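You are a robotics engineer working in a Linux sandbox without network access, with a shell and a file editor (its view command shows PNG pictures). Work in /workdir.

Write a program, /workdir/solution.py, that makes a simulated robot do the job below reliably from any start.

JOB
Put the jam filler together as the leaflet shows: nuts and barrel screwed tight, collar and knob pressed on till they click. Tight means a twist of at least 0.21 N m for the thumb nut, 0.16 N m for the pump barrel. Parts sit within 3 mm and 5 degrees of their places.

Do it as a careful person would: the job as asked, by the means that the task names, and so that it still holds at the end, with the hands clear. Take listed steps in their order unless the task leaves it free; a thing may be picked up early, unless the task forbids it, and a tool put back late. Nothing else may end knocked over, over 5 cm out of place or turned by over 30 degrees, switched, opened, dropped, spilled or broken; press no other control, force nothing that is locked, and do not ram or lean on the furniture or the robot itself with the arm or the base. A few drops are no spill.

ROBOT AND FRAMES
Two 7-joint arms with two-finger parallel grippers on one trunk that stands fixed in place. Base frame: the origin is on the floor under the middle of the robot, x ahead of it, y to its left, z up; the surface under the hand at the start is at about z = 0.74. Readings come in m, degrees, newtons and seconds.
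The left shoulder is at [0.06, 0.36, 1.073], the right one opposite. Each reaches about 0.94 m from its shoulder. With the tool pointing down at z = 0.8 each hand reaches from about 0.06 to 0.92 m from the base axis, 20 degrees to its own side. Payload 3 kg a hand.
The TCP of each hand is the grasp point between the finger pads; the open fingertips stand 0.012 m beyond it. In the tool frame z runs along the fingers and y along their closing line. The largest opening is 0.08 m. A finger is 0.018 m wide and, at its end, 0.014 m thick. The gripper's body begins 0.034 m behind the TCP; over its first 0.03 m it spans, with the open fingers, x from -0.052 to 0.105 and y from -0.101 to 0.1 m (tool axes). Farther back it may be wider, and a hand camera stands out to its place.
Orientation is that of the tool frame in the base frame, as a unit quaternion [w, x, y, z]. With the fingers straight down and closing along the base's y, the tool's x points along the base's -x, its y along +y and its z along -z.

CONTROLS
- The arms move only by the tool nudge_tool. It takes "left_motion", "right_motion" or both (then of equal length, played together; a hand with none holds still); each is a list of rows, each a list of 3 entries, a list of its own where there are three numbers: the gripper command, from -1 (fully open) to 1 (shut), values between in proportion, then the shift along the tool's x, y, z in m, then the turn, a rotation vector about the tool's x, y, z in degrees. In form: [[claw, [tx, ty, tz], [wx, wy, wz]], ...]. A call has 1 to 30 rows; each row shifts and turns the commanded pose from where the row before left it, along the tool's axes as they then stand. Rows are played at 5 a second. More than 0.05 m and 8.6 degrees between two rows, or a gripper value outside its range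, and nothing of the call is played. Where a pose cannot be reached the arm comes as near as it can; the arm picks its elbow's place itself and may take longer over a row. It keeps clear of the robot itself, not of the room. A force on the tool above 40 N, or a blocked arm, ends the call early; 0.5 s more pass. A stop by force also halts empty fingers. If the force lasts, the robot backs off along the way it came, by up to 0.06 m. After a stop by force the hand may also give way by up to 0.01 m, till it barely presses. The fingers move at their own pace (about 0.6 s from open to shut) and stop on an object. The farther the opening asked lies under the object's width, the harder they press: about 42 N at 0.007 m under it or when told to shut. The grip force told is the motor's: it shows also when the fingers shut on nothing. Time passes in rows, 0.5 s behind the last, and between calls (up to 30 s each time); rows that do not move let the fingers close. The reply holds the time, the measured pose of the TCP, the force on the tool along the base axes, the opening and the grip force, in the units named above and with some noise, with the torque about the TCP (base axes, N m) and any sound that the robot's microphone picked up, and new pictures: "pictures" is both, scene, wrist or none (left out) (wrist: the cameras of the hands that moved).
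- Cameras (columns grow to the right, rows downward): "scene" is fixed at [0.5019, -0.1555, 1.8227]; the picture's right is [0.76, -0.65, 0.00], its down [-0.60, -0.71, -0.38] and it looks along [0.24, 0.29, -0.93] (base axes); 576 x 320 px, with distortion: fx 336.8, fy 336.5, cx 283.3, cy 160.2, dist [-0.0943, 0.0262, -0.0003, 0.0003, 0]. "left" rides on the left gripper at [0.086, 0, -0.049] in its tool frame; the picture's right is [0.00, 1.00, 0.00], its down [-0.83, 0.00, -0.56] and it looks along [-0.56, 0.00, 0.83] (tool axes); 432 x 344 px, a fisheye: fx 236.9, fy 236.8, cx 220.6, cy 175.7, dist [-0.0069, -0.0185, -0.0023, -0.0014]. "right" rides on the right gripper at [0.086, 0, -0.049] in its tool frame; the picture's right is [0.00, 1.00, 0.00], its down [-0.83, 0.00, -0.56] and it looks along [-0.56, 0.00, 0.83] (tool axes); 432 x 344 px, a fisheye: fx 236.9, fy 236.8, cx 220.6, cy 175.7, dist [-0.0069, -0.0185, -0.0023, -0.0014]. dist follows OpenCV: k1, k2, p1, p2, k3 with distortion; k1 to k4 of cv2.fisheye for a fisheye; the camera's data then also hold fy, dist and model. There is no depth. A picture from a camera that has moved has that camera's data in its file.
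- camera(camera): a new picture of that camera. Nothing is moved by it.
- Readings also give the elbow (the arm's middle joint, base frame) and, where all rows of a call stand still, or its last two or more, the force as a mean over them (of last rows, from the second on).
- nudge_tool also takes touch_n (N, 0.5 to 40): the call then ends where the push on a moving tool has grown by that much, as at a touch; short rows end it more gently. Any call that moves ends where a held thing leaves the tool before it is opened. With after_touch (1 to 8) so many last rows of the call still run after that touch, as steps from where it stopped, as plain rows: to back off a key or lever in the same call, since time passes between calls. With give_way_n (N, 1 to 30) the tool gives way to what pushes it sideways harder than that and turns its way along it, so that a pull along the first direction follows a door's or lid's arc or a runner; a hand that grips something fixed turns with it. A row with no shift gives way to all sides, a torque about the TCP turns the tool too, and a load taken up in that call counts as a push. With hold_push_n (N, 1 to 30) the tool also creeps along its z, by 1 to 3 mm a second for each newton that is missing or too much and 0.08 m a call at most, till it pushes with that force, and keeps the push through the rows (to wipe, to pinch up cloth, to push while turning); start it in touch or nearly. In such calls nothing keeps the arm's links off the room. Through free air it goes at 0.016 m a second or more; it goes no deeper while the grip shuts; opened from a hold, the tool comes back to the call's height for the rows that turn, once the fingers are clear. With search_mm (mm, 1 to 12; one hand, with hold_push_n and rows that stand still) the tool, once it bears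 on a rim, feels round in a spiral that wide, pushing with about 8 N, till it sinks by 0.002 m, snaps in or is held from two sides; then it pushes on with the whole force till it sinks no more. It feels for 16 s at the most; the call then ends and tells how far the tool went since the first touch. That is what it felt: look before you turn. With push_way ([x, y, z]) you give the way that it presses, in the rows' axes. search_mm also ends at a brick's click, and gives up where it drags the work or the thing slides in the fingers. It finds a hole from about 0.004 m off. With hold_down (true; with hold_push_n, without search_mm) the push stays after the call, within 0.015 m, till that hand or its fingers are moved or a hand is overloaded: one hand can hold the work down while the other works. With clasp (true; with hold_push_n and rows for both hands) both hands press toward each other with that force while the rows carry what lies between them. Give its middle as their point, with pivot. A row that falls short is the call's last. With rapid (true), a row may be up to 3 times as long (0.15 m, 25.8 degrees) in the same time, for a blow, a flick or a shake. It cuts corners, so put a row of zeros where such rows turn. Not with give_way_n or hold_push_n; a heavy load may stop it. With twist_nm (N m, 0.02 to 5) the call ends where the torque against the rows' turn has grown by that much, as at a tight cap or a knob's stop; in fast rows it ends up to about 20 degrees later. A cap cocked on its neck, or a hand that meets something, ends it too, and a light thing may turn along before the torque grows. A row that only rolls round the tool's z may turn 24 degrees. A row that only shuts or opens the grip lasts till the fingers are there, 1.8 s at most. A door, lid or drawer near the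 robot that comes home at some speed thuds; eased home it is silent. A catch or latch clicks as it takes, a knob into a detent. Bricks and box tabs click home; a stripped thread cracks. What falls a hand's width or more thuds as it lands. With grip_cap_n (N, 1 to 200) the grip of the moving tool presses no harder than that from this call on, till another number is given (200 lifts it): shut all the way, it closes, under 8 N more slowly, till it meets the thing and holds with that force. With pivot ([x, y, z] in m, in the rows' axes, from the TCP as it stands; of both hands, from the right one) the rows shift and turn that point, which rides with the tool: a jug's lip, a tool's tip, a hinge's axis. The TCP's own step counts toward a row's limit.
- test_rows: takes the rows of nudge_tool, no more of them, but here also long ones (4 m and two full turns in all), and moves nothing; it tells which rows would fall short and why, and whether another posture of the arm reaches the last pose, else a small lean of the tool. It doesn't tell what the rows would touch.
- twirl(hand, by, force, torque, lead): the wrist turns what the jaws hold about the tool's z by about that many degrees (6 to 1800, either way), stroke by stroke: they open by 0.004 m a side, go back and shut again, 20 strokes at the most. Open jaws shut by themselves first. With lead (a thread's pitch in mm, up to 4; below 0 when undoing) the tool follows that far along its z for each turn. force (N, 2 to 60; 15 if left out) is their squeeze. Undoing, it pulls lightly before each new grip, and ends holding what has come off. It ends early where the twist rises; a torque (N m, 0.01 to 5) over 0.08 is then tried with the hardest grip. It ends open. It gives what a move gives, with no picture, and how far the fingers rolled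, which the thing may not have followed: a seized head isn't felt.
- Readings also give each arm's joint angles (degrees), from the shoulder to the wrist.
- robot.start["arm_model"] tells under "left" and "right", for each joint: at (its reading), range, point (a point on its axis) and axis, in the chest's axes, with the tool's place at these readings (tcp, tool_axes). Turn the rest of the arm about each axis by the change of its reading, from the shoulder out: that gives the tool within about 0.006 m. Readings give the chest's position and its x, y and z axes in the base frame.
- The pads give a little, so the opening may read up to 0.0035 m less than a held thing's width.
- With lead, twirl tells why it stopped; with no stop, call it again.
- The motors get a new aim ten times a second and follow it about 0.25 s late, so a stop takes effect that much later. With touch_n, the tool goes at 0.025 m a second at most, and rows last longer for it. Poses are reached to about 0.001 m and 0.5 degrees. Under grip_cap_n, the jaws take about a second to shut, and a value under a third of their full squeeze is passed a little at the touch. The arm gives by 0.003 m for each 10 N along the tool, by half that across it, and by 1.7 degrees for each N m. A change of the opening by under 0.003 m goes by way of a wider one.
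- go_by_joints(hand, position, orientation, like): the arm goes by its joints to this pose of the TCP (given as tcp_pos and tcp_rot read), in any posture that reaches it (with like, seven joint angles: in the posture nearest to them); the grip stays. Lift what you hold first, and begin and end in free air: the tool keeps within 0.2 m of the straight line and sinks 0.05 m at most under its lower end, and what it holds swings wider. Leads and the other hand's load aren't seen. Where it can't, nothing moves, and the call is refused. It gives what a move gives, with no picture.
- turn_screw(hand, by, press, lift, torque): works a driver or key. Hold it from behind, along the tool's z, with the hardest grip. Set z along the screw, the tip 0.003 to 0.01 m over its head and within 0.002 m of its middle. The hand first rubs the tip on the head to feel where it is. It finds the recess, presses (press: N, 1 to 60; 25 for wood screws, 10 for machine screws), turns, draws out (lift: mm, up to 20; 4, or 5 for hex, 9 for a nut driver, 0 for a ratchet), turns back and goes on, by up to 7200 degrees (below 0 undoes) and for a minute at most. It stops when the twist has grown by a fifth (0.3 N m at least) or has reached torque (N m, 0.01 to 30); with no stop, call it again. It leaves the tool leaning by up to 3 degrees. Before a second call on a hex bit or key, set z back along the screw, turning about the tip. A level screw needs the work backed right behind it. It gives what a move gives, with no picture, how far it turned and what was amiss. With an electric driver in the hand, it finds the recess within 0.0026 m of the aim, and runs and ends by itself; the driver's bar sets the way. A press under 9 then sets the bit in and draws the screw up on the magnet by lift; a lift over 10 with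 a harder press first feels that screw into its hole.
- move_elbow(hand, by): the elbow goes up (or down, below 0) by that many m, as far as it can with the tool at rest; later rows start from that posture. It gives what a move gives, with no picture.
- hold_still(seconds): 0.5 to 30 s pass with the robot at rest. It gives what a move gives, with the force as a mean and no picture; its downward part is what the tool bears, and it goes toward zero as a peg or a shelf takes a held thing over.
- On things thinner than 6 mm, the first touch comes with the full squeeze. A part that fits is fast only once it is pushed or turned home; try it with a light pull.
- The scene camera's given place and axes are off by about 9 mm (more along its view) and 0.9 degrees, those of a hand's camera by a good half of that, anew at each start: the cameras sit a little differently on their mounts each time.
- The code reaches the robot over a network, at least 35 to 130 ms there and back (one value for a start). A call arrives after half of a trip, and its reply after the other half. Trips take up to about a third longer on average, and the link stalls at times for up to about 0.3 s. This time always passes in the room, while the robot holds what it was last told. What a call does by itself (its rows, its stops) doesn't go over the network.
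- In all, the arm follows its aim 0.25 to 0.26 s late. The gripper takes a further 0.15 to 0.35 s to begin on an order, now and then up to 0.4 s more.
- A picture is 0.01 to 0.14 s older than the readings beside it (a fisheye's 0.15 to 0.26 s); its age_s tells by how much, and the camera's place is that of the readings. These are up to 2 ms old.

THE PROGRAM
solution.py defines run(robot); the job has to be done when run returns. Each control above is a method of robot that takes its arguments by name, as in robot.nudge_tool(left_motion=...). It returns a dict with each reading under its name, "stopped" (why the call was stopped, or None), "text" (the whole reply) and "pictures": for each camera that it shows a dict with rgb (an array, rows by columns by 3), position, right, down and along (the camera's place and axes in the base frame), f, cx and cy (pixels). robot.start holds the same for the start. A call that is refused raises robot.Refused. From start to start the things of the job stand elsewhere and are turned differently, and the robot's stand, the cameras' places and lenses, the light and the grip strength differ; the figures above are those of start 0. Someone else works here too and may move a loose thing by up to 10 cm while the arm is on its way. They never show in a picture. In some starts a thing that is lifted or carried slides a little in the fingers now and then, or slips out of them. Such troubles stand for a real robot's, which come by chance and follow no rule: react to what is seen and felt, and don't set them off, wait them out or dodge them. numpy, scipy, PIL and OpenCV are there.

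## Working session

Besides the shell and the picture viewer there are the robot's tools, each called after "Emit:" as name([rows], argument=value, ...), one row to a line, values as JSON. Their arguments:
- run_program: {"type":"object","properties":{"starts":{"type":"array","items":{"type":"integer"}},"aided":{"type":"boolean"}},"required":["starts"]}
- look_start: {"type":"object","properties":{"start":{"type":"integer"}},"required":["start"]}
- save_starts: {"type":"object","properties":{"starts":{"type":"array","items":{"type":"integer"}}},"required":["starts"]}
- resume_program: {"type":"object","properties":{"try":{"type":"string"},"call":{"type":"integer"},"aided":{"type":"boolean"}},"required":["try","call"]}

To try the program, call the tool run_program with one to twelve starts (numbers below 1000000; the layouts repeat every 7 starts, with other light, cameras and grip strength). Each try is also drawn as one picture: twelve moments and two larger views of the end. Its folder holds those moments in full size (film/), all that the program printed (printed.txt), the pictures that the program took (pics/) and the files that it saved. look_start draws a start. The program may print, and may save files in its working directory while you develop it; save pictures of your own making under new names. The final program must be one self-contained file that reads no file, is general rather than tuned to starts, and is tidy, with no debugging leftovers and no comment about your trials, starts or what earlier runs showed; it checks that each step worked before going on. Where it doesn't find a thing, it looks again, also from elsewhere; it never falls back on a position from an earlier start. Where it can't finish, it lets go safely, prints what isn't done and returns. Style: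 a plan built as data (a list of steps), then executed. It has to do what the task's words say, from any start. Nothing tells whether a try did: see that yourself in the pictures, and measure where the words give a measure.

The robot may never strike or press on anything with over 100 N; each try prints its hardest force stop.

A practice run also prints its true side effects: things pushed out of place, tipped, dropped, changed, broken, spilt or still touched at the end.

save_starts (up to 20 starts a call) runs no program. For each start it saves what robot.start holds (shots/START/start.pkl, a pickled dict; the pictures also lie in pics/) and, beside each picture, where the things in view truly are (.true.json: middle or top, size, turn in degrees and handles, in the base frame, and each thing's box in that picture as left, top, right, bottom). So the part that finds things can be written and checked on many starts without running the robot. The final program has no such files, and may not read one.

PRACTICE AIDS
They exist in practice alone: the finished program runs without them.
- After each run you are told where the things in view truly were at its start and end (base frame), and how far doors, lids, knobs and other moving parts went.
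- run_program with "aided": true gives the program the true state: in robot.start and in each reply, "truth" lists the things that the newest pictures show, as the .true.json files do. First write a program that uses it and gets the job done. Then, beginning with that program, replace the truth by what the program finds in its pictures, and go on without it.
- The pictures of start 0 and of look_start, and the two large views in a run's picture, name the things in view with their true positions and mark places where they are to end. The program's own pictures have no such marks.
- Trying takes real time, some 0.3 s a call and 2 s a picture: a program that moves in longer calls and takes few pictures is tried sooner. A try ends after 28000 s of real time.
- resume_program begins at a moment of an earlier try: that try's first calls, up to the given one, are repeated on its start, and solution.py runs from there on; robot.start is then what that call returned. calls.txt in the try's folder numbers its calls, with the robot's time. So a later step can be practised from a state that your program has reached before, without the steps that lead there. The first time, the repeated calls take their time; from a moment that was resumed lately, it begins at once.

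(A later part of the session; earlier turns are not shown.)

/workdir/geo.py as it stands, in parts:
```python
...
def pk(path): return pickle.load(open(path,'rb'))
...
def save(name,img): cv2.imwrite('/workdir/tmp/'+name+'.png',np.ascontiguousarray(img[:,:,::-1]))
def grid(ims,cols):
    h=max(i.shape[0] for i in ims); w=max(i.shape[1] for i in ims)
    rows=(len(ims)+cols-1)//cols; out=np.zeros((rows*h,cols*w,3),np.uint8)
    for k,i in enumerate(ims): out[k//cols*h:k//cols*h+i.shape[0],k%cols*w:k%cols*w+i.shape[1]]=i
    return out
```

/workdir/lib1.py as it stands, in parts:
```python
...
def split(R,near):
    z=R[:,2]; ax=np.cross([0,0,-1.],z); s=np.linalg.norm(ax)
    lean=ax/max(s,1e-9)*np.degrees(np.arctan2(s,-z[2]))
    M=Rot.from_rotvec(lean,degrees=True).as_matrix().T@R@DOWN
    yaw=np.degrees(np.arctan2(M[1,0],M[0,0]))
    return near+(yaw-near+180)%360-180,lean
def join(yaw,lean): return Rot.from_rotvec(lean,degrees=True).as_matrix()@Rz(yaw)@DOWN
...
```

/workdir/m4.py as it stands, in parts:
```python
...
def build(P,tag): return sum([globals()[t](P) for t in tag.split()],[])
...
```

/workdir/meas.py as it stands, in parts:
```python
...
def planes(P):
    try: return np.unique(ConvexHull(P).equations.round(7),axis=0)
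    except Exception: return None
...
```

```bash
cd /workdir; mkdir -p src
cat > src/a_geometry.py <<'EOF'
"""Puts the jam filler together in the order of its leaflet.

Every thing is modelled as a few convex pieces. The same model serves to find a thing in
the hand cameras' pictures (by its outline) and to keep the hands clear of it. The job
is the list PLAN at the end of this file; run() works through it and checks each step.
Shapes are written in millimetres, everything else is in metres, degrees and newtons.
"""
from dataclasses import dataclass
from itertools import product

import cv2
import numpy as np
from scipy.spatial import ConvexHull
from scipy.spatial.transform import Rotation

MM = 0.001
TABLE = 0.74
UP = np.array([0.0, 0.0, 1.0])
FINGERS_DOWN = np.diag([-1.0, 1.0, -1.0])


class Setback(Exception):
    """Something did not go as planned; the step may be tried again."""


# ---------------------------------------------------------------- poses (4 x 4 matrices)

def turn(vector):
    """The rotation matrix of a rotation vector in degrees."""
    return Rotation.from_rotvec(vector, degrees=True).as_matrix()


def turn_of(matrix):
    return Rotation.from_matrix(matrix[:3, :3]).as_rotvec(degrees=True)


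def frame(place=(0, 0, 0), axes=np.eye(3)):
    pose = np.eye(4)
    pose[:3, :3], pose[:3, 3] = axes, place
    return pose


def inverse(pose):
    return frame(-pose[:3, :3].T @ pose[:3, 3], pose[:3, :3].T)


def apply(pose, points):
    return np.asarray(points) @ pose[:3, :3].T + pose[:3, 3]


def shifted(pose, by):
    return frame(pose[:3, 3] + by, pose[:3, :3])


def spun(pose, angle, about=None, axis=UP):
    """The pose turned about an axis through a point (its own origin if none is given)."""
    about = pose[:3, 3] if about is None else about
    rotation = turn(np.asarray(axis) * angle)
    return frame(about + rotation @ (pose[:3, 3] - about), rotation @ pose[:3, :3])


def length(vector):
    return float(np.linalg.norm(vector))


def unit(vector):
    return vector / np.maximum(np.linalg.norm(vector, axis=-1, keepdims=True), 1e-12)


def bearing(vector):
    return float(np.degrees(np.arctan2(vector[1], vector[0])))


def heading(angle):
    return np.array([np.cos(np.radians(angle)), np.sin(np.radians(angle)), 0.0])


def wrap(angle, middle=0.0):
    return middle + (angle - middle + 180) % 360 - 180


def swing(start, end):
    """The shortest rotation vector that takes one direction to another."""
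    axis = np.cross(start, end)
    return unit(axis) * np.degrees(np.arctan2(length(axis), np.dot(start, end)))


def tool_axes(yaw, tilt=0.0):
    """Fingers down and camera looking towards yaw, then fingers raised that way by tilt."""
    return turn(UP * yaw) @ turn([0, -tilt, 0]) @ FINGERS_DOWN


# ---------------------------------------------------------------- shapes

class Piece:
    """A convex solid, or a flat mark on one. Its tone says how its outline shows."""

    def __init__(self, tone, points, solid=True):
        self.tone = tone
        self.points = np.asarray(points, float) * MM
        self.middle = self.points.mean(0)
        self.radius = float(np.linalg.norm(self.points - self.middle, axis=1).max())
        self.hull = ConvexHull(self.points) if solid else None
        self.planes = np.unique(self.hull.equations.round(6), axis=0) if solid else None

    def skin(self, spacing):
        """Points spread over the solid's surface."""
        patches = []
        for a, b, c in self.points[self.hull.simplices]:
            n = int(max(length(b - a), length(c - a), length(c - b)) / spacing) + 1
            i, j = np.nonzero(np.add.outer(np.arange(n + 1), np.arange(n + 1)) <= n)
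            patches.append(a + np.outer(i / n, b - a) + np.outer(j / n, c - a))
        return np.vstack(patches)

    def gap(self, points):
        """A lower bound of each point's distance from the solid, negative inside it."""
        return (points @ self.planes[:, :3].T + self.planes[:, 3]).max(1)

    def crossing(self, eye, points):
        """Where the lines from the eye (0) to the points (1) enter and leave the solid."""
        slope = (points - eye) @ self.planes[:, :3].T
        height = self.planes[:, :3] @ eye + self.planes[:, 3]
        share = -height / np.where(np.abs(slope) < 1e-12, 1e-12, slope)
        return np.where(slope < 0, share, 0).max(1), np.where(slope >= 0, share, 99).min(1)


def rings(profile, at=(0, 0), forward=False):
    """Circles (radius, height) round an upright axis, or round one that points along -y."""
    angle = np.linspace(0, 2 * np.pi, 36, endpoint=False)
    x, y, z = np.hstack([[r * np.cos(angle), r * np.sin(angle), np.full(36, h)] for r, h in profile])
    return np.c_[x + at[0], -z, y + at[1]] if forward else np.c_[x + at[0], y + at[1], z]


def lathe(tone, *profile, **where):
    return Piece(tone, rings(profile, **where))


def disc(tone, radius, height, **where):
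    return Piece(tone, rings([(radius, height + 0.05)], **where), solid=False)


def box(tone, xs, ys, zs):
    return Piece(tone, list(product(xs, ys, zs)), solid=len(zs) > 1)


class Shape:
    """Pieces in one frame: the origin is in the middle of the foot, z points up."""

    def __init__(self, *pieces):
        self.pieces = pieces
        self.solids = [piece for piece in pieces if piece.hull is not None]
        self.corners = np.vstack([piece.points for piece in self.solids])
        self.middle = (self.corners.min(0) + self.corners.max(0)) / 2
        self.radius = float(np.linalg.norm(self.corners - self.middle, axis=1).max())
        self.height = float(self.corners[:, 2].max())
        self._skin = None

    @property
    def skin(self):
        if self._skin is None:
            points = np.vstack([self.corners] + [piece.skin(3 * MM) for piece in self.solids])
            self._skin = points[np.unique(np.round(points / (4 * MM)), axis=0, return_index=True)[1]]
        return self._skin


SIDES = (-1, 1)
SHAPES = {
    "base": Shape(
        box("dark", (-119.5, 119.5), (-64.5, 64.5), (2.6, 11.7)),
        box("red", (-75.3, 75.3), (-60.2, -19.8), (11.9,)),
        *[lathe(None, (12, 12), (12, 39.2), at=(82 * s, 25)) for s in SIDES],
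        *[lathe("steel", (4, 39.2), (4, 88), (3, 89), at=(82 * s, 25)) for s in SIDES]),
    "block": Shape(
        box(None, (-95, 95), (-24, 24), (0, 31.7)),
        box("light", (-95.2, 95.2), (-24.1, 24.1), (31.75,)),
        disc("blue", 20.9, 31.8, at=(-36, 0)),
        disc("unblue", 14.6, 31.8, at=(-36, 0)),
        disc("dim", 14.2, 31.8, at=(36, 0)),
        *[disc("dim", 4.5, 31.8, at=(82 * s, 0)) for s in SIDES],
        *[lathe("steel", (9.8, 24), (9.8, 42), at=(45 * s, 15.8), forward=True) for s in SIDES]),
    "board": Shape(
        box("yellow", (-125, 125), (-95, 95), (1, 6)),
        lathe(None, (13.7, 6), (13.7, 20), at=(-90, 55)),
        lathe(None, (9, 6), (9, 12), at=(75, -57)),
        *[box(None, (u - 11, u + 11), (v - 3, v + 3), (6, 23))
          for u in (-85, -15) for v in (-70, -12)]),
    "nut": Shape(
        lathe("dark", (13.5, 5), (14, 5.8), (14, 13.8), (13.2, 14.7)),
        lathe("dark", (8, 0), (8, 5)),
        disc("dark", 4.2, 14.7)),
    "nozzle": Shape(
        lathe("steel", (5.8, 0), (5.8, 17.5)),
        lathe("red", (8.4, 17.3), (9.2, 18.3), (9.2, 37), (8.4, 38)),
        lathe("steel", (3.5, 38), (3.5, 82), (2.4, 92))),
    "barrel": Shape(
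        lathe("steel", (13.9, 0), (13.9, 26.5)),
        lathe("steel", (17, 26), (17.8, 27.5), (17.8, 43), (17, 44)),
        lathe("steel", (13.9, 44), (13.9, 75)),
        disc("dim", 11.1, 75)),
    "piston": Shape(
        lathe("steel", (9.8, 0), (9.8, 24)),
        lathe("steel", (3.95, 24), (3.95, 111), (3.2, 112))),
    "collar": Shape(
        lathe("green", (18.4, 0), (18.4, 15.9)),
        disc("dim", 5.2, 15.9)),
    "knob": Shape(
        lathe("red", (8.3, 0), (8.3, 15.4)),
        lathe("red", (16.5, 15.4), (18.5, 17.4), (18.5, 27.3), (15.5, 29.3), (8, 30.8))),
    "cage": Shape(
        lathe("blue", (13.7, 0), (13.7, 36.3)),
        disc("dim", 11, 36.3)),
    "ball": Shape(
        lathe("steel", *[(9 * np.sin(a), 9 - 9 * np.cos(a)) for a in np.linspace(0.15, 3, 13)])),
    "hopper": Shape(
        lathe("steel", (17.7, 0), (17.7, 22)),
        lathe("steel", (17.7, 22), (48, 58.5), (48, 100.2)),
        disc("steel", 44.8, 100.2)),
    "lid": Shape(
        lathe(None, (44, 0), (44, 8)),
        lathe(None, (49.9, 8), (49.9, 10.4)),
        disc("light", 49.9, 10.4),
        lathe("blue", (7.5, 10.5), (7.5, 22.5)),
        lathe("blue", (11.5, 22.5), (11.5, 32.8), (9, 33.6))),
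}

HAND_BODY = (
    Piece(None, [(x * w, y * 101, z) for x in SIDES for y in SIDES for w, z in ((21, -34), (32, -100))]),
    box(None, (-52, -20), (-20, 20), (-88, -44)),
    lathe(None, (46, -100), (46, -250)))
HAND_CAMERA = (
    box(None, (72, 105), (-15, 15), (-68, -36)),
    Piece(None, [(x, y * 6, z + dz) for x, z in ((20, -86), (80, -58)) for y in SIDES for dz in (-6, 6)]))


def hand_shapes(opening):
    """The hand in the tool frame: what its own camera sees of it, and all of it."""
    half = opening / MM / 2
    fingers = []
    for side in SIDES:
        fingers.append(box(None, (-9, 9), (side * half, side * (half + 14)), (-11, 12)))
        fingers.append(Piece(None, [(x * w, side * (half + y), z) for x in SIDES for w, y, z in (
            (9, 7, -11), (9, 15, -11), (10.5, 4, -36), (10.5, 27, -36), (10.5, 27, -26))]))
    return Shape(*fingers, HAND_BODY[0]), Shape(*fingers, *HAND_BODY, *HAND_CAMERA)


class Thing:
    """A thing and where it is believed to be: in the room, or relative to what carries it."""

    def __init__(self, name, kind):
        self.name, self.kind, self.shape = name, kind, SHAPES[kind]
        self.carrier = None
        self.offset = None
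        self.fitted = False

    @property
    def known(self):
        return self.offset is not None

    @property
    def pose(self):
        return self.offset if self.carrier is None else self.carrier.pose @ self.offset

    @pose.setter
    def pose(self, pose):
        self.offset = pose if self.carrier is None else inverse(self.carrier.pose) @ pose

    @property
    def place(self):
        return self.pose[:3, 3]

    @property
    def middle(self):
        return apply(self.pose, self.shape.middle)

    def attach(self, carrier):
        pose = self.pose
        self.carrier = carrier
        self.pose = pose

    def rides_on(self, other):
        return self.carrier is other or (isinstance(self.carrier, Thing) and self.carrier.rides_on(other))


def clearance(shape, pose, cloud, limit=0.03):
    """How near a shape at this pose comes to a cloud of points, up to a limit."""
    near = cloud[np.abs(cloud - apply(pose, shape.middle)).max(1) < shape.radius + limit]
    local = apply(inverse(pose), near)
    least = limit
    for piece in shape.solids:
        inside = np.all((local > piece.points.min(0) - limit) & (local < piece.points.max(0) + limit), axis=1)
        if inside.any():
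            least = min(least, float(piece.gap(local[inside]).min()))
    return least


def lowest(shape, pose):
    return float(apply(pose, shape.corners)[:, 2].min())
EOF
cat > src/b_vision.py <<'EOF'


# ---------------------------------------------------------------- pictures

def balance(first, second):
    return (first - second) / (first + second + 0.15)


def brightness(rgb):
    return np.log(rgb.mean(-1) + 0.05)


TONES = {
    "red": lambda rgb: balance(rgb[..., 0], rgb[..., 1]) / 0.35,
    "green": lambda rgb: balance(rgb[..., 1], rgb[..., 0]) / 0.2,
    "blue": lambda rgb: balance(rgb[..., 2], rgb[..., 0]) / 0.25,
    "unblue": lambda rgb: balance(rgb[..., 0], rgb[..., 2]) / 0.25,
    "yellow": lambda rgb: balance(rgb[..., 1], rgb[..., 2]) / 0.3,
    "dark": lambda rgb: -brightness(rgb) / 0.45,
    "dim": lambda rgb: -brightness(rgb) / 0.25,
    "light": lambda rgb: brightness(rgb) / 0.15,
}


def contrast(tone, inside, outside):
    """How well two colours fit the inside and the outside of an outline, from -1 to 1."""
    if tone == "steel":
        change = np.linalg.norm(np.log(inside + 0.05) - np.log(outside + 0.05), axis=-1) / 0.35
    else:
        change = TONES[tone](inside) - TONES[tone](outside)
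    return np.clip(change, -1, 1)


class Picture:
    """A fisheye picture of a hand camera, with its colours scaled so that the counter is white."""

    def __init__(self, data, arm, hands):
        self.arm, self.hands = arm, hands
        self.told = frame(data["position"], Rotation.from_matrix(
            np.array([data["right"], data["down"], data["along"]], float).T).as_matrix())
        self.focal = np.array([data["f"], data["fy"]], float)
        self.centre = np.array([data["cx"], data["cy"]], float)
        self.dist = np.asarray(data["dist"], float)
        rgb = np.asarray(data["rgb"], np.float32)
        self.size = np.array(rgb.shape[1::-1])
        sample = rgb[::4, ::4].reshape(-1, 3) + 1
        sample = sample[sample.min(1) > 0.62 * sample.max(1)]
        white = np.median(sample[sample.sum(1) >= np.median(sample.sum(1))], axis=0)
        self.rgb = cv2.GaussianBlur(rgb / white.astype(np.float32), (0, 0), 0.6)

    @property
    def eye(self):
        return self.told @ self.arm.mount

    def stretch(self, angle):
        square = angle * angle
        k = self.dist
        return 1 + square * (k[0] + square * (k[1] + square * (k[2] + square * k[3])))

    def project(self, points):
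        local = apply(inverse(self.eye), points)
        aside = np.hypot(local[..., 0], local[..., 1]) + 1e-12
        angle = np.minimum(np.arctan2(aside, local[..., 2]), 1.4)
        return local[..., :2] * (angle * self.stretch(angle) / aside)[..., None] * self.focal + self.centre

    def rays(self, pixels):
        flat = (np.asarray(pixels, float) - self.centre) / self.focal
        bent = np.linalg.norm(flat, axis=-1, keepdims=True) + 1e-12
        angle = bent
        for _ in range(6):
            angle = np.minimum(bent / self.stretch(angle), 1.4)
        return np.concatenate([flat / bent * np.sin(angle), np.cos(angle)], -1) @ self.eye[:3, :3].T

    def on_level(self, pixels, height):
        """Where the pixels' rays meet a level plane."""
        rays, origin = self.rays(pixels), self.eye[:3, 3]
        return origin + rays * ((height - origin[2]) / np.minimum(rays[..., 2:], -1e-3))

    def shows(self, pixels, margin=5):
        inside = np.all((pixels > margin) & (pixels < self.size - 1 - margin), axis=-1)
        return inside & (np.linalg.norm((pixels - self.centre) / self.focal, axis=-1) < 0.98)

    def colours(self, pixels, smooth=cv2.INTER_LINEAR):
        pixels = pixels.astype(np.float32)
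        return np.maximum(cv2.remap(self.rgb, pixels[..., 0], pixels[..., 1], smooth,
                                    borderMode=cv2.BORDER_REPLICATE), 0)

    def pixel_size(self, point):
        return length(point - self.eye[:3, 3]) / self.focal[0]

    def blobs(self, tone):
        """The pixels of each patch of this tone."""
        if tone == "dark":
            level = brightness(self.rgb)
            around = cv2.morphologyEx(level, cv2.MORPH_CLOSE, np.ones((71, 71), np.uint8))
            mask = (level < around - 0.65) & (self.rgb.min(-1) > 0.5 * self.rgb.max(-1) - 0.03)
        else:
            mask = TONES[tone](self.rgb) > 0.7
            if tone in ("green", "blue"):
                mask &= self.rgb.argmax(-1) == (1 if tone == "green" else 2)
            if tone == "yellow":
                mask &= self.rgb[..., 0] > 0.9 * self.rgb[..., 1]
        count, labels, stats, _ = cv2.connectedComponentsWithStats(mask.astype(np.uint8))
        return [np.argwhere(labels == k)[:, ::-1] for k in range(1, count) if stats[k, cv2.CC_STAT_AREA] >= 25]


# ---------------------------------------------------------------- outlines

def rim_of(piece, pose, picture, spacing):
    """Points along a piece's outline as the picture sees it, and the way along it at each."""
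    points = apply(pose, piece.points)
    eye = picture.eye
    sight = points - eye[:3, 3]
    ahead = unit(sight.mean(0))
    depth = sight @ ahead
    if depth.min() < 0.005:
        return np.zeros((0, 3)), np.zeros((0, 3))
    right = unit(np.cross(eye[:3, 1], ahead))
    flat = np.c_[sight @ right, sight @ np.cross(ahead, right)] / depth[:, None] * picture.focal
    loop = cv2.convexHull(flat.astype(np.float32), returnPoints=False).ravel()
    loop = np.append(loop, loop[0])
    run = np.r_[0, np.cumsum(np.linalg.norm(np.diff(flat[loop], axis=0), axis=1))]
    marks = np.linspace(0, run[-1], int(np.clip(run[-1] / spacing, 8, 500 / spacing)), endpoint=False)
    marks += marks[1] / 2
    leg = np.clip(np.searchsorted(run, marks) - 1, 0, len(loop) - 2)
    start, way = points[loop[leg]], points[loop[leg + 1]] - points[loop[leg]]
    share = (marks - run[leg]) / np.maximum(run[leg + 1] - run[leg], 1e-9)
    return start + way * share[:, None], unit(way)


def outline(shape, pose, picture, others=(), spacing=2.5):
    """The visible outline of a shape: for each piece its tone, points, pixels and outward normals."""
    origin = picture.eye[:3, 3]
    centre = apply(pose, shape.middle) - origin
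    screens = [(piece, pose, True) for piece in shape.solids]
    for other, where in list(others) + picture.hands:
        for piece in other.solids:
            to_piece = apply(where, piece.middle) - origin
            along = np.clip(to_piece @ unit(centre), 0, length(centre))
            if length(to_piece - along * unit(centre)) < piece.radius + shape.radius:
                screens.append((piece, where, False))
    parts = []
    for piece in shape.pieces:
        if piece.tone is None:
            continue
        points, ways = rim_of(piece, pose, picture, spacing)
        pixels = picture.project(points)
        along = unit(picture.project(points + ways * 1e-4) - pixels)
        normals = np.c_[along[:, 1], -along[:, 0]]
        seen = picture.shows(pixels)
        if not seen.any():
            continue
        distance = np.linalg.norm(points - origin, axis=1)
        probes = [origin + picture.rays(pixels + normals * out) * distance[:, None] for out in (-1, 2.5)]
        for screen, where, own in screens:
            if screen is piece:
                continue
            back = inverse(where)
            merges = own and piece.hull is not None and screen.tone == piece.tone
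            for probe in probes:
                enter, leave = screen.crossing(apply(back, origin), apply(back, probe))
                seen &= ~((enter < leave) & (merges | (enter < 1 - (4 if own else 2) * MM / distance)))
        if seen.any():
            parts.append((piece.tone, points[seen], pixels[seen], normals[seen]))
    return parts


def match_edges(parts, picture, reach):
    """Looks across an outline for the picture's edges: points, normals, misfit in pixels, trust."""
    steps = np.arange(-reach - 2, reach + 2.01, 0.5)
    found = []
    for tone, points, pixels, normals in parts:
        profile = picture.colours(pixels[:, None] + steps[None, :, None] * normals[:, None], cv2.INTER_CUBIC)
        slope = np.linalg.norm(profile[:, 2:] - profile[:, :-2], axis=-1)
        before, here, after = slope[:, 2:-4], slope[:, 3:-3], slope[:, 4:-2]
        trust = contrast(tone, profile[:, :-8], profile[:, 8:]) * ((here >= before) & (here >= after))
        trust *= np.minimum(1, here / (0.4 * here.max(1, keepdims=True) + 1e-6))
        best = (trust * (1 - 0.35 * np.abs(steps[4:-4]) / reach)).argmax(1)
        pick = np.arange(len(best)), best
        bend = np.minimum(before[pick] - 2 * here[pick] + after[pick], -1e-6)
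        misfit = steps[4:-4][best] + np.clip(0.25 * (before[pick] - after[pick]) / bend, -0.5, 0.5)
        found.append((points, normals, misfit, np.maximum(trust[pick], 0)))
    if not found:
        return np.zeros((0, 3)), np.zeros((0, 2)), np.zeros(0), np.zeros(0)
    return tuple(np.concatenate(column) for column in zip(*found))


def sensitivity(picture, points, normals, about):
    """How far the points move along their normals, in pixels, per mm and degree in a frame."""
    pixels = picture.project(points)
    slope = np.stack([((picture.project(points + 1e-5 * axis) - pixels) * normals).sum(1) / 1e-5
                      for axis in np.eye(3)], axis=1)
    torque = np.cross(points - about[:3, 3], slope)
    return np.hstack([slope @ about[:3, :3] * MM, np.radians(torque @ about[:3, :3])])


def robust_step(slopes, misfit, trust, freedom, so_far, reach):
    """The change that best explains the misfit; freedom is how far each unknown may stray."""
    free = freedom > 0
    slopes, prior = slopes[:, free], (1.0 / freedom[free]) ** 2
    step = np.zeros(free.sum())
    for scale in np.geomspace(reach, max(0.45, reach / 6), 8):
        weight = trust / (1 + ((misfit - slopes @ step) / scale) ** 2)
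        normal = slopes.T @ (slopes * weight[:, None]) + np.diag(prior)
        step = np.linalg.solve(normal, slopes.T @ (weight * misfit) - prior * so_far[free])
    change = np.zeros(len(freedom))
    change[free] = step
    return change


def nudge(change):
    return frame(change[:3] * MM, turn(change[3:]))


def agreement(misfit, trust):
    """The share of an outline that lies on edges of the right kind."""
    if len(misfit) < 12:
        return 0.0
    return float(np.mean(np.minimum(1, 2 * trust) * (np.abs(misfit) < 1.3)))


def fit(shape, pose, pictures, freedom, about=None, others=(), reaches=(5, 3, 2)):
    """Moves a shape onto the pictures' edges, within its freedom (mm, degrees) in a frame."""
    about = frame(pose[:3, 3]) if about is None else about
    freedom, so_far, start = np.array(freedom, float), np.zeros(6), pose
    for reach in reaches:
        slopes, misfits, trusts = [], [], []
        for picture in pictures:
            points, normals, misfit, trust = match_edges(outline(shape, pose, picture, others), picture, reach)
            slopes.append(sensitivity(picture, points, normals, about @ frame(so_far[:3] * MM)))
            misfits.append(misfit)
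            trusts.append(trust)
        slopes, misfit, trust = np.vstack(slopes), np.concatenate(misfits), np.concatenate(trusts)
        change = robust_step(slopes, misfit, trust, freedom, so_far, reach)
        so_far += change
        pose = about @ nudge(so_far) @ inverse(about) @ start
    return pose, agreement(misfit - slopes @ change, trust)


def likeness(shape, pose, picture, shifts, others=(), spacing=6.0):
    """For each shift of a shape, how strongly the picture shows its outline there."""
    total, count = np.zeros(len(shifts)), 0
    for tone, points, _, normals in outline(shape, pose, picture, others, spacing):
        pixels = picture.project(points[None] + shifts[:, None])
        across = contrast(tone, picture.colours(pixels - 2 * normals), picture.colours(pixels + 2 * normals))
        total += (across * picture.shows(pixels)).sum(1)
        count += len(points)
    return total / max(count, 10)


def slide(shape, pose, picture, span, others=(), ways=np.eye(3)[:2]):
    """The best place for a shape within a span along two ways, and its likeness there."""
    step = 2 * picture.pixel_size(apply(pose, shape.middle))
    marks = np.arange(-np.ceil(span / step), np.ceil(span / step) + 1) * step
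    shifts = np.array(list(product(marks, marks))) @ ways
    scores = likeness(shape, pose, picture, shifts, others)
    best = int((scores - 0.03 * np.linalg.norm(shifts, axis=1) / span).argmax())
    return shifted(pose, shifts[best]), float(scores[best])


def calibrate(arm, thing, pictures, others):
    """Finds how a hand's camera really sits, from several views of one thing at rest."""
    freedom = np.array([8, 8, 8, 1, 1, 1, 30, 30, 0, 0, 0, 10], float)
    so_far = np.r_[arm.mount[:3, 3] / MM, turn_of(arm.mount), np.zeros(6)]
    for round_, reach in enumerate((3, 8, 5, 3, 2, 2)):
        slopes, misfits, trusts = [], [], []
        for picture in pictures:
            pose = thing.pose
            if round_ == 0:
                pose, _ = slide(thing.shape, pose, picture, 0.03, others)
                pose, _ = fit(thing.shape, pose, [picture], (20, 20, 20, 0, 0, 5), None, others, (8, 5, 3))
            points, normals, misfit, trust = match_edges(outline(thing.shape, pose, picture, others), picture, reach)
            believed = apply(thing.pose @ inverse(pose), points)
            misfits.append(misfit + ((picture.project(points) - picture.project(believed)) * normals).sum(1))
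            slopes.append(np.hstack([-sensitivity(picture, believed, normals, picture.eye),
                                     sensitivity(picture, believed, normals, frame(thing.place))]))
            trusts.append(trust)
        slopes, misfit, trust = np.vstack(slopes), np.concatenate(misfits), np.concatenate(trusts)
        change = robust_step(slopes, misfit, trust, freedom, so_far, 20 if round_ == 0 else reach)
        so_far += change
        arm.mount = nudge(so_far[:6])
        thing.pose = shifted(spun(thing.pose, change[11]), change[6:9] * MM)
    return agreement(misfit - slopes @ change, trust)
EOF
cat > off.py <<'EOF'
"""offline helpers: load program parts and old pictures"""
import glob, pickle, json, sys, time
import numpy as np, cv2
np.set_printoptions(suppress=True,precision=4,linewidth=200)
for f in ['a_geometry','b_vision','c_motion','d_search','e_job']:
    try: src=open(f'/workdir/src/{f}.py').read()
    except FileNotFoundError: continue
    exec(compile('\n'.join('' if l.rstrip().endswith('#DEV') else l for l in src.split('\n')),f,'exec'))
from geo import save, grid, pk
class FakeArm:
    def __init__(s,mount=None): s.mount=np.eye(4) if mount is None else mount
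def qpose(r,h):
    q=r[h+'_tcp_rot']; return frame(r[h+'_tcp_pos'],Rotation.from_quat([q[1],q[2],q[3],q[0]]).as_matrix())
def oldpic(run,n,arm,h='left'):
    d=pk(glob.glob(f'/workdir/runs/{run}_*/{n}.pkl')[0]); r=d['last']
    p=Picture(d['pic'],arm,[(hand_shapes(r[h+'_grip_width'])[0],qpose(r,h))]); p.raw=d['pic']['rgb']; return p
def overlay(pic,items,size=480,pad=15,others=(),whole=False):
    U=[]
    for shape,pose in items:
        for t,X,px,n in outline(shape,pose,pic,others,2): U.append(px)
    U=np.vstack(U) if U else np.array([[0,0],[432,344.]]); lo,hi=U.min(0),U.max(0)
    if whole: lo,hi=np.array([15,0]),np.array([417,344])
    m=(lo+hi)/2; half=(hi-lo).max()/2+pad; k=size/2/half
    M=np.array([[-k,0,size/2+k*m[0]],[0,-k,size/2+k*m[1]]]); im=cv2.warpAffine(pic.raw,M,(size,size),flags=cv2.INTER_CUBIC)
    for q in U@M[:,:2].T+M[:,2]: cv2.circle(im,tuple((q*16).astype(int)),10,(0,255,255),-1,cv2.LINE_AA,4)
    return im
def flat(x,y,yaw,z=0.74): return frame([x,y,z],turn(UP*yaw))
def show(p): return f"{(p[:3,3]*1e3).round(2)} yaw {bearing(p[:3,0]):.2f} lean {swing(UP,p[:3,2])[:2].round(2)}"
EOF
cat > o1.py <<'EOF'
from off import *
for sub in [range(14),[3,6,8],[3,5,6,8,12],[0,4,6,9],[3,6,8,10]]:
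    arm=FakeArm(); b=Thing('base','base'); b.pose=flat(0.8,0.165,-73)
    pics=[oldpic('006',f'L{i}',arm) for i in sub]; t=time.time()
    q=calibrate(arm,b,pics,[]); print(sub,round(q,2),arm.mount[:3,3]*1e3,turn_of(arm.mount),show(b.pose),time.time()-t, pics[0].project(pics[0].hands[0][1][:3,3]))
p=oldpic('006','after1',arm)
vis=Shape(*[Piece('steel',s.points/MM) for s in hand_shapes(0.0796)[0].solids]); h=p.hands; p.hands=[]
im1=overlay(p,[(vis,h[0][1])],700,whole=True)
p=oldpic('006','blk2',arm)
vis=Shape(*[Piece('steel',s.points/MM) for s in hand_shapes(0.0)[0].solids]); h=p.hands; p.hands=[]
save('a',grid([im1,overlay(p,[(vis,h[0][1])],700,whole=True)],2))
EOF
python3 o1.py
```

```text
range(0, 14) 0.95 [-0.6232  1.9128  0.6755] [-0.7172  0.3059  0.2918] [793.52 172.71 740.  ] yaw -75.05 lean [0. 0.] 4.6079113483428955 [222.1151 278.5887]
[3, 6, 8] 0.95 [-0.0056  2.2102  0.4851] [-0.7016  0.1885  0.5073] [793.61 172.66 740.  ] yaw -75.33 lean [0. 0.] 1.0111935138702393 [221.4706 277.6567]
[3, 5, 6, 8, 12] 0.95 [-0.9388  1.9687  0.514 ] [-0.7385  0.4005  0.1382] [793.57 172.69 740.  ] yaw -74.89 lean [0. 0.] 1.287846565246582 [222.3186 278.0538]
[0, 4, 6, 9] 0.95 [0.1241 1.189  0.7697] [-0.8361  0.1467  0.5173] [793.53 172.55 740.  ] yaw -75.36 lean [0. 0.] 0.8851909637451172 [221.2773 279.781 ]
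[3, 6, 8, 10] 0.96 [-0.9347  2.1336  0.6798] [-0.696   0.3907  0.2678] [793.56 172.65 740.  ] yaw -75.01 lean [0. 0.] 0.9377129077911377 [222.5872 278.0361]
```

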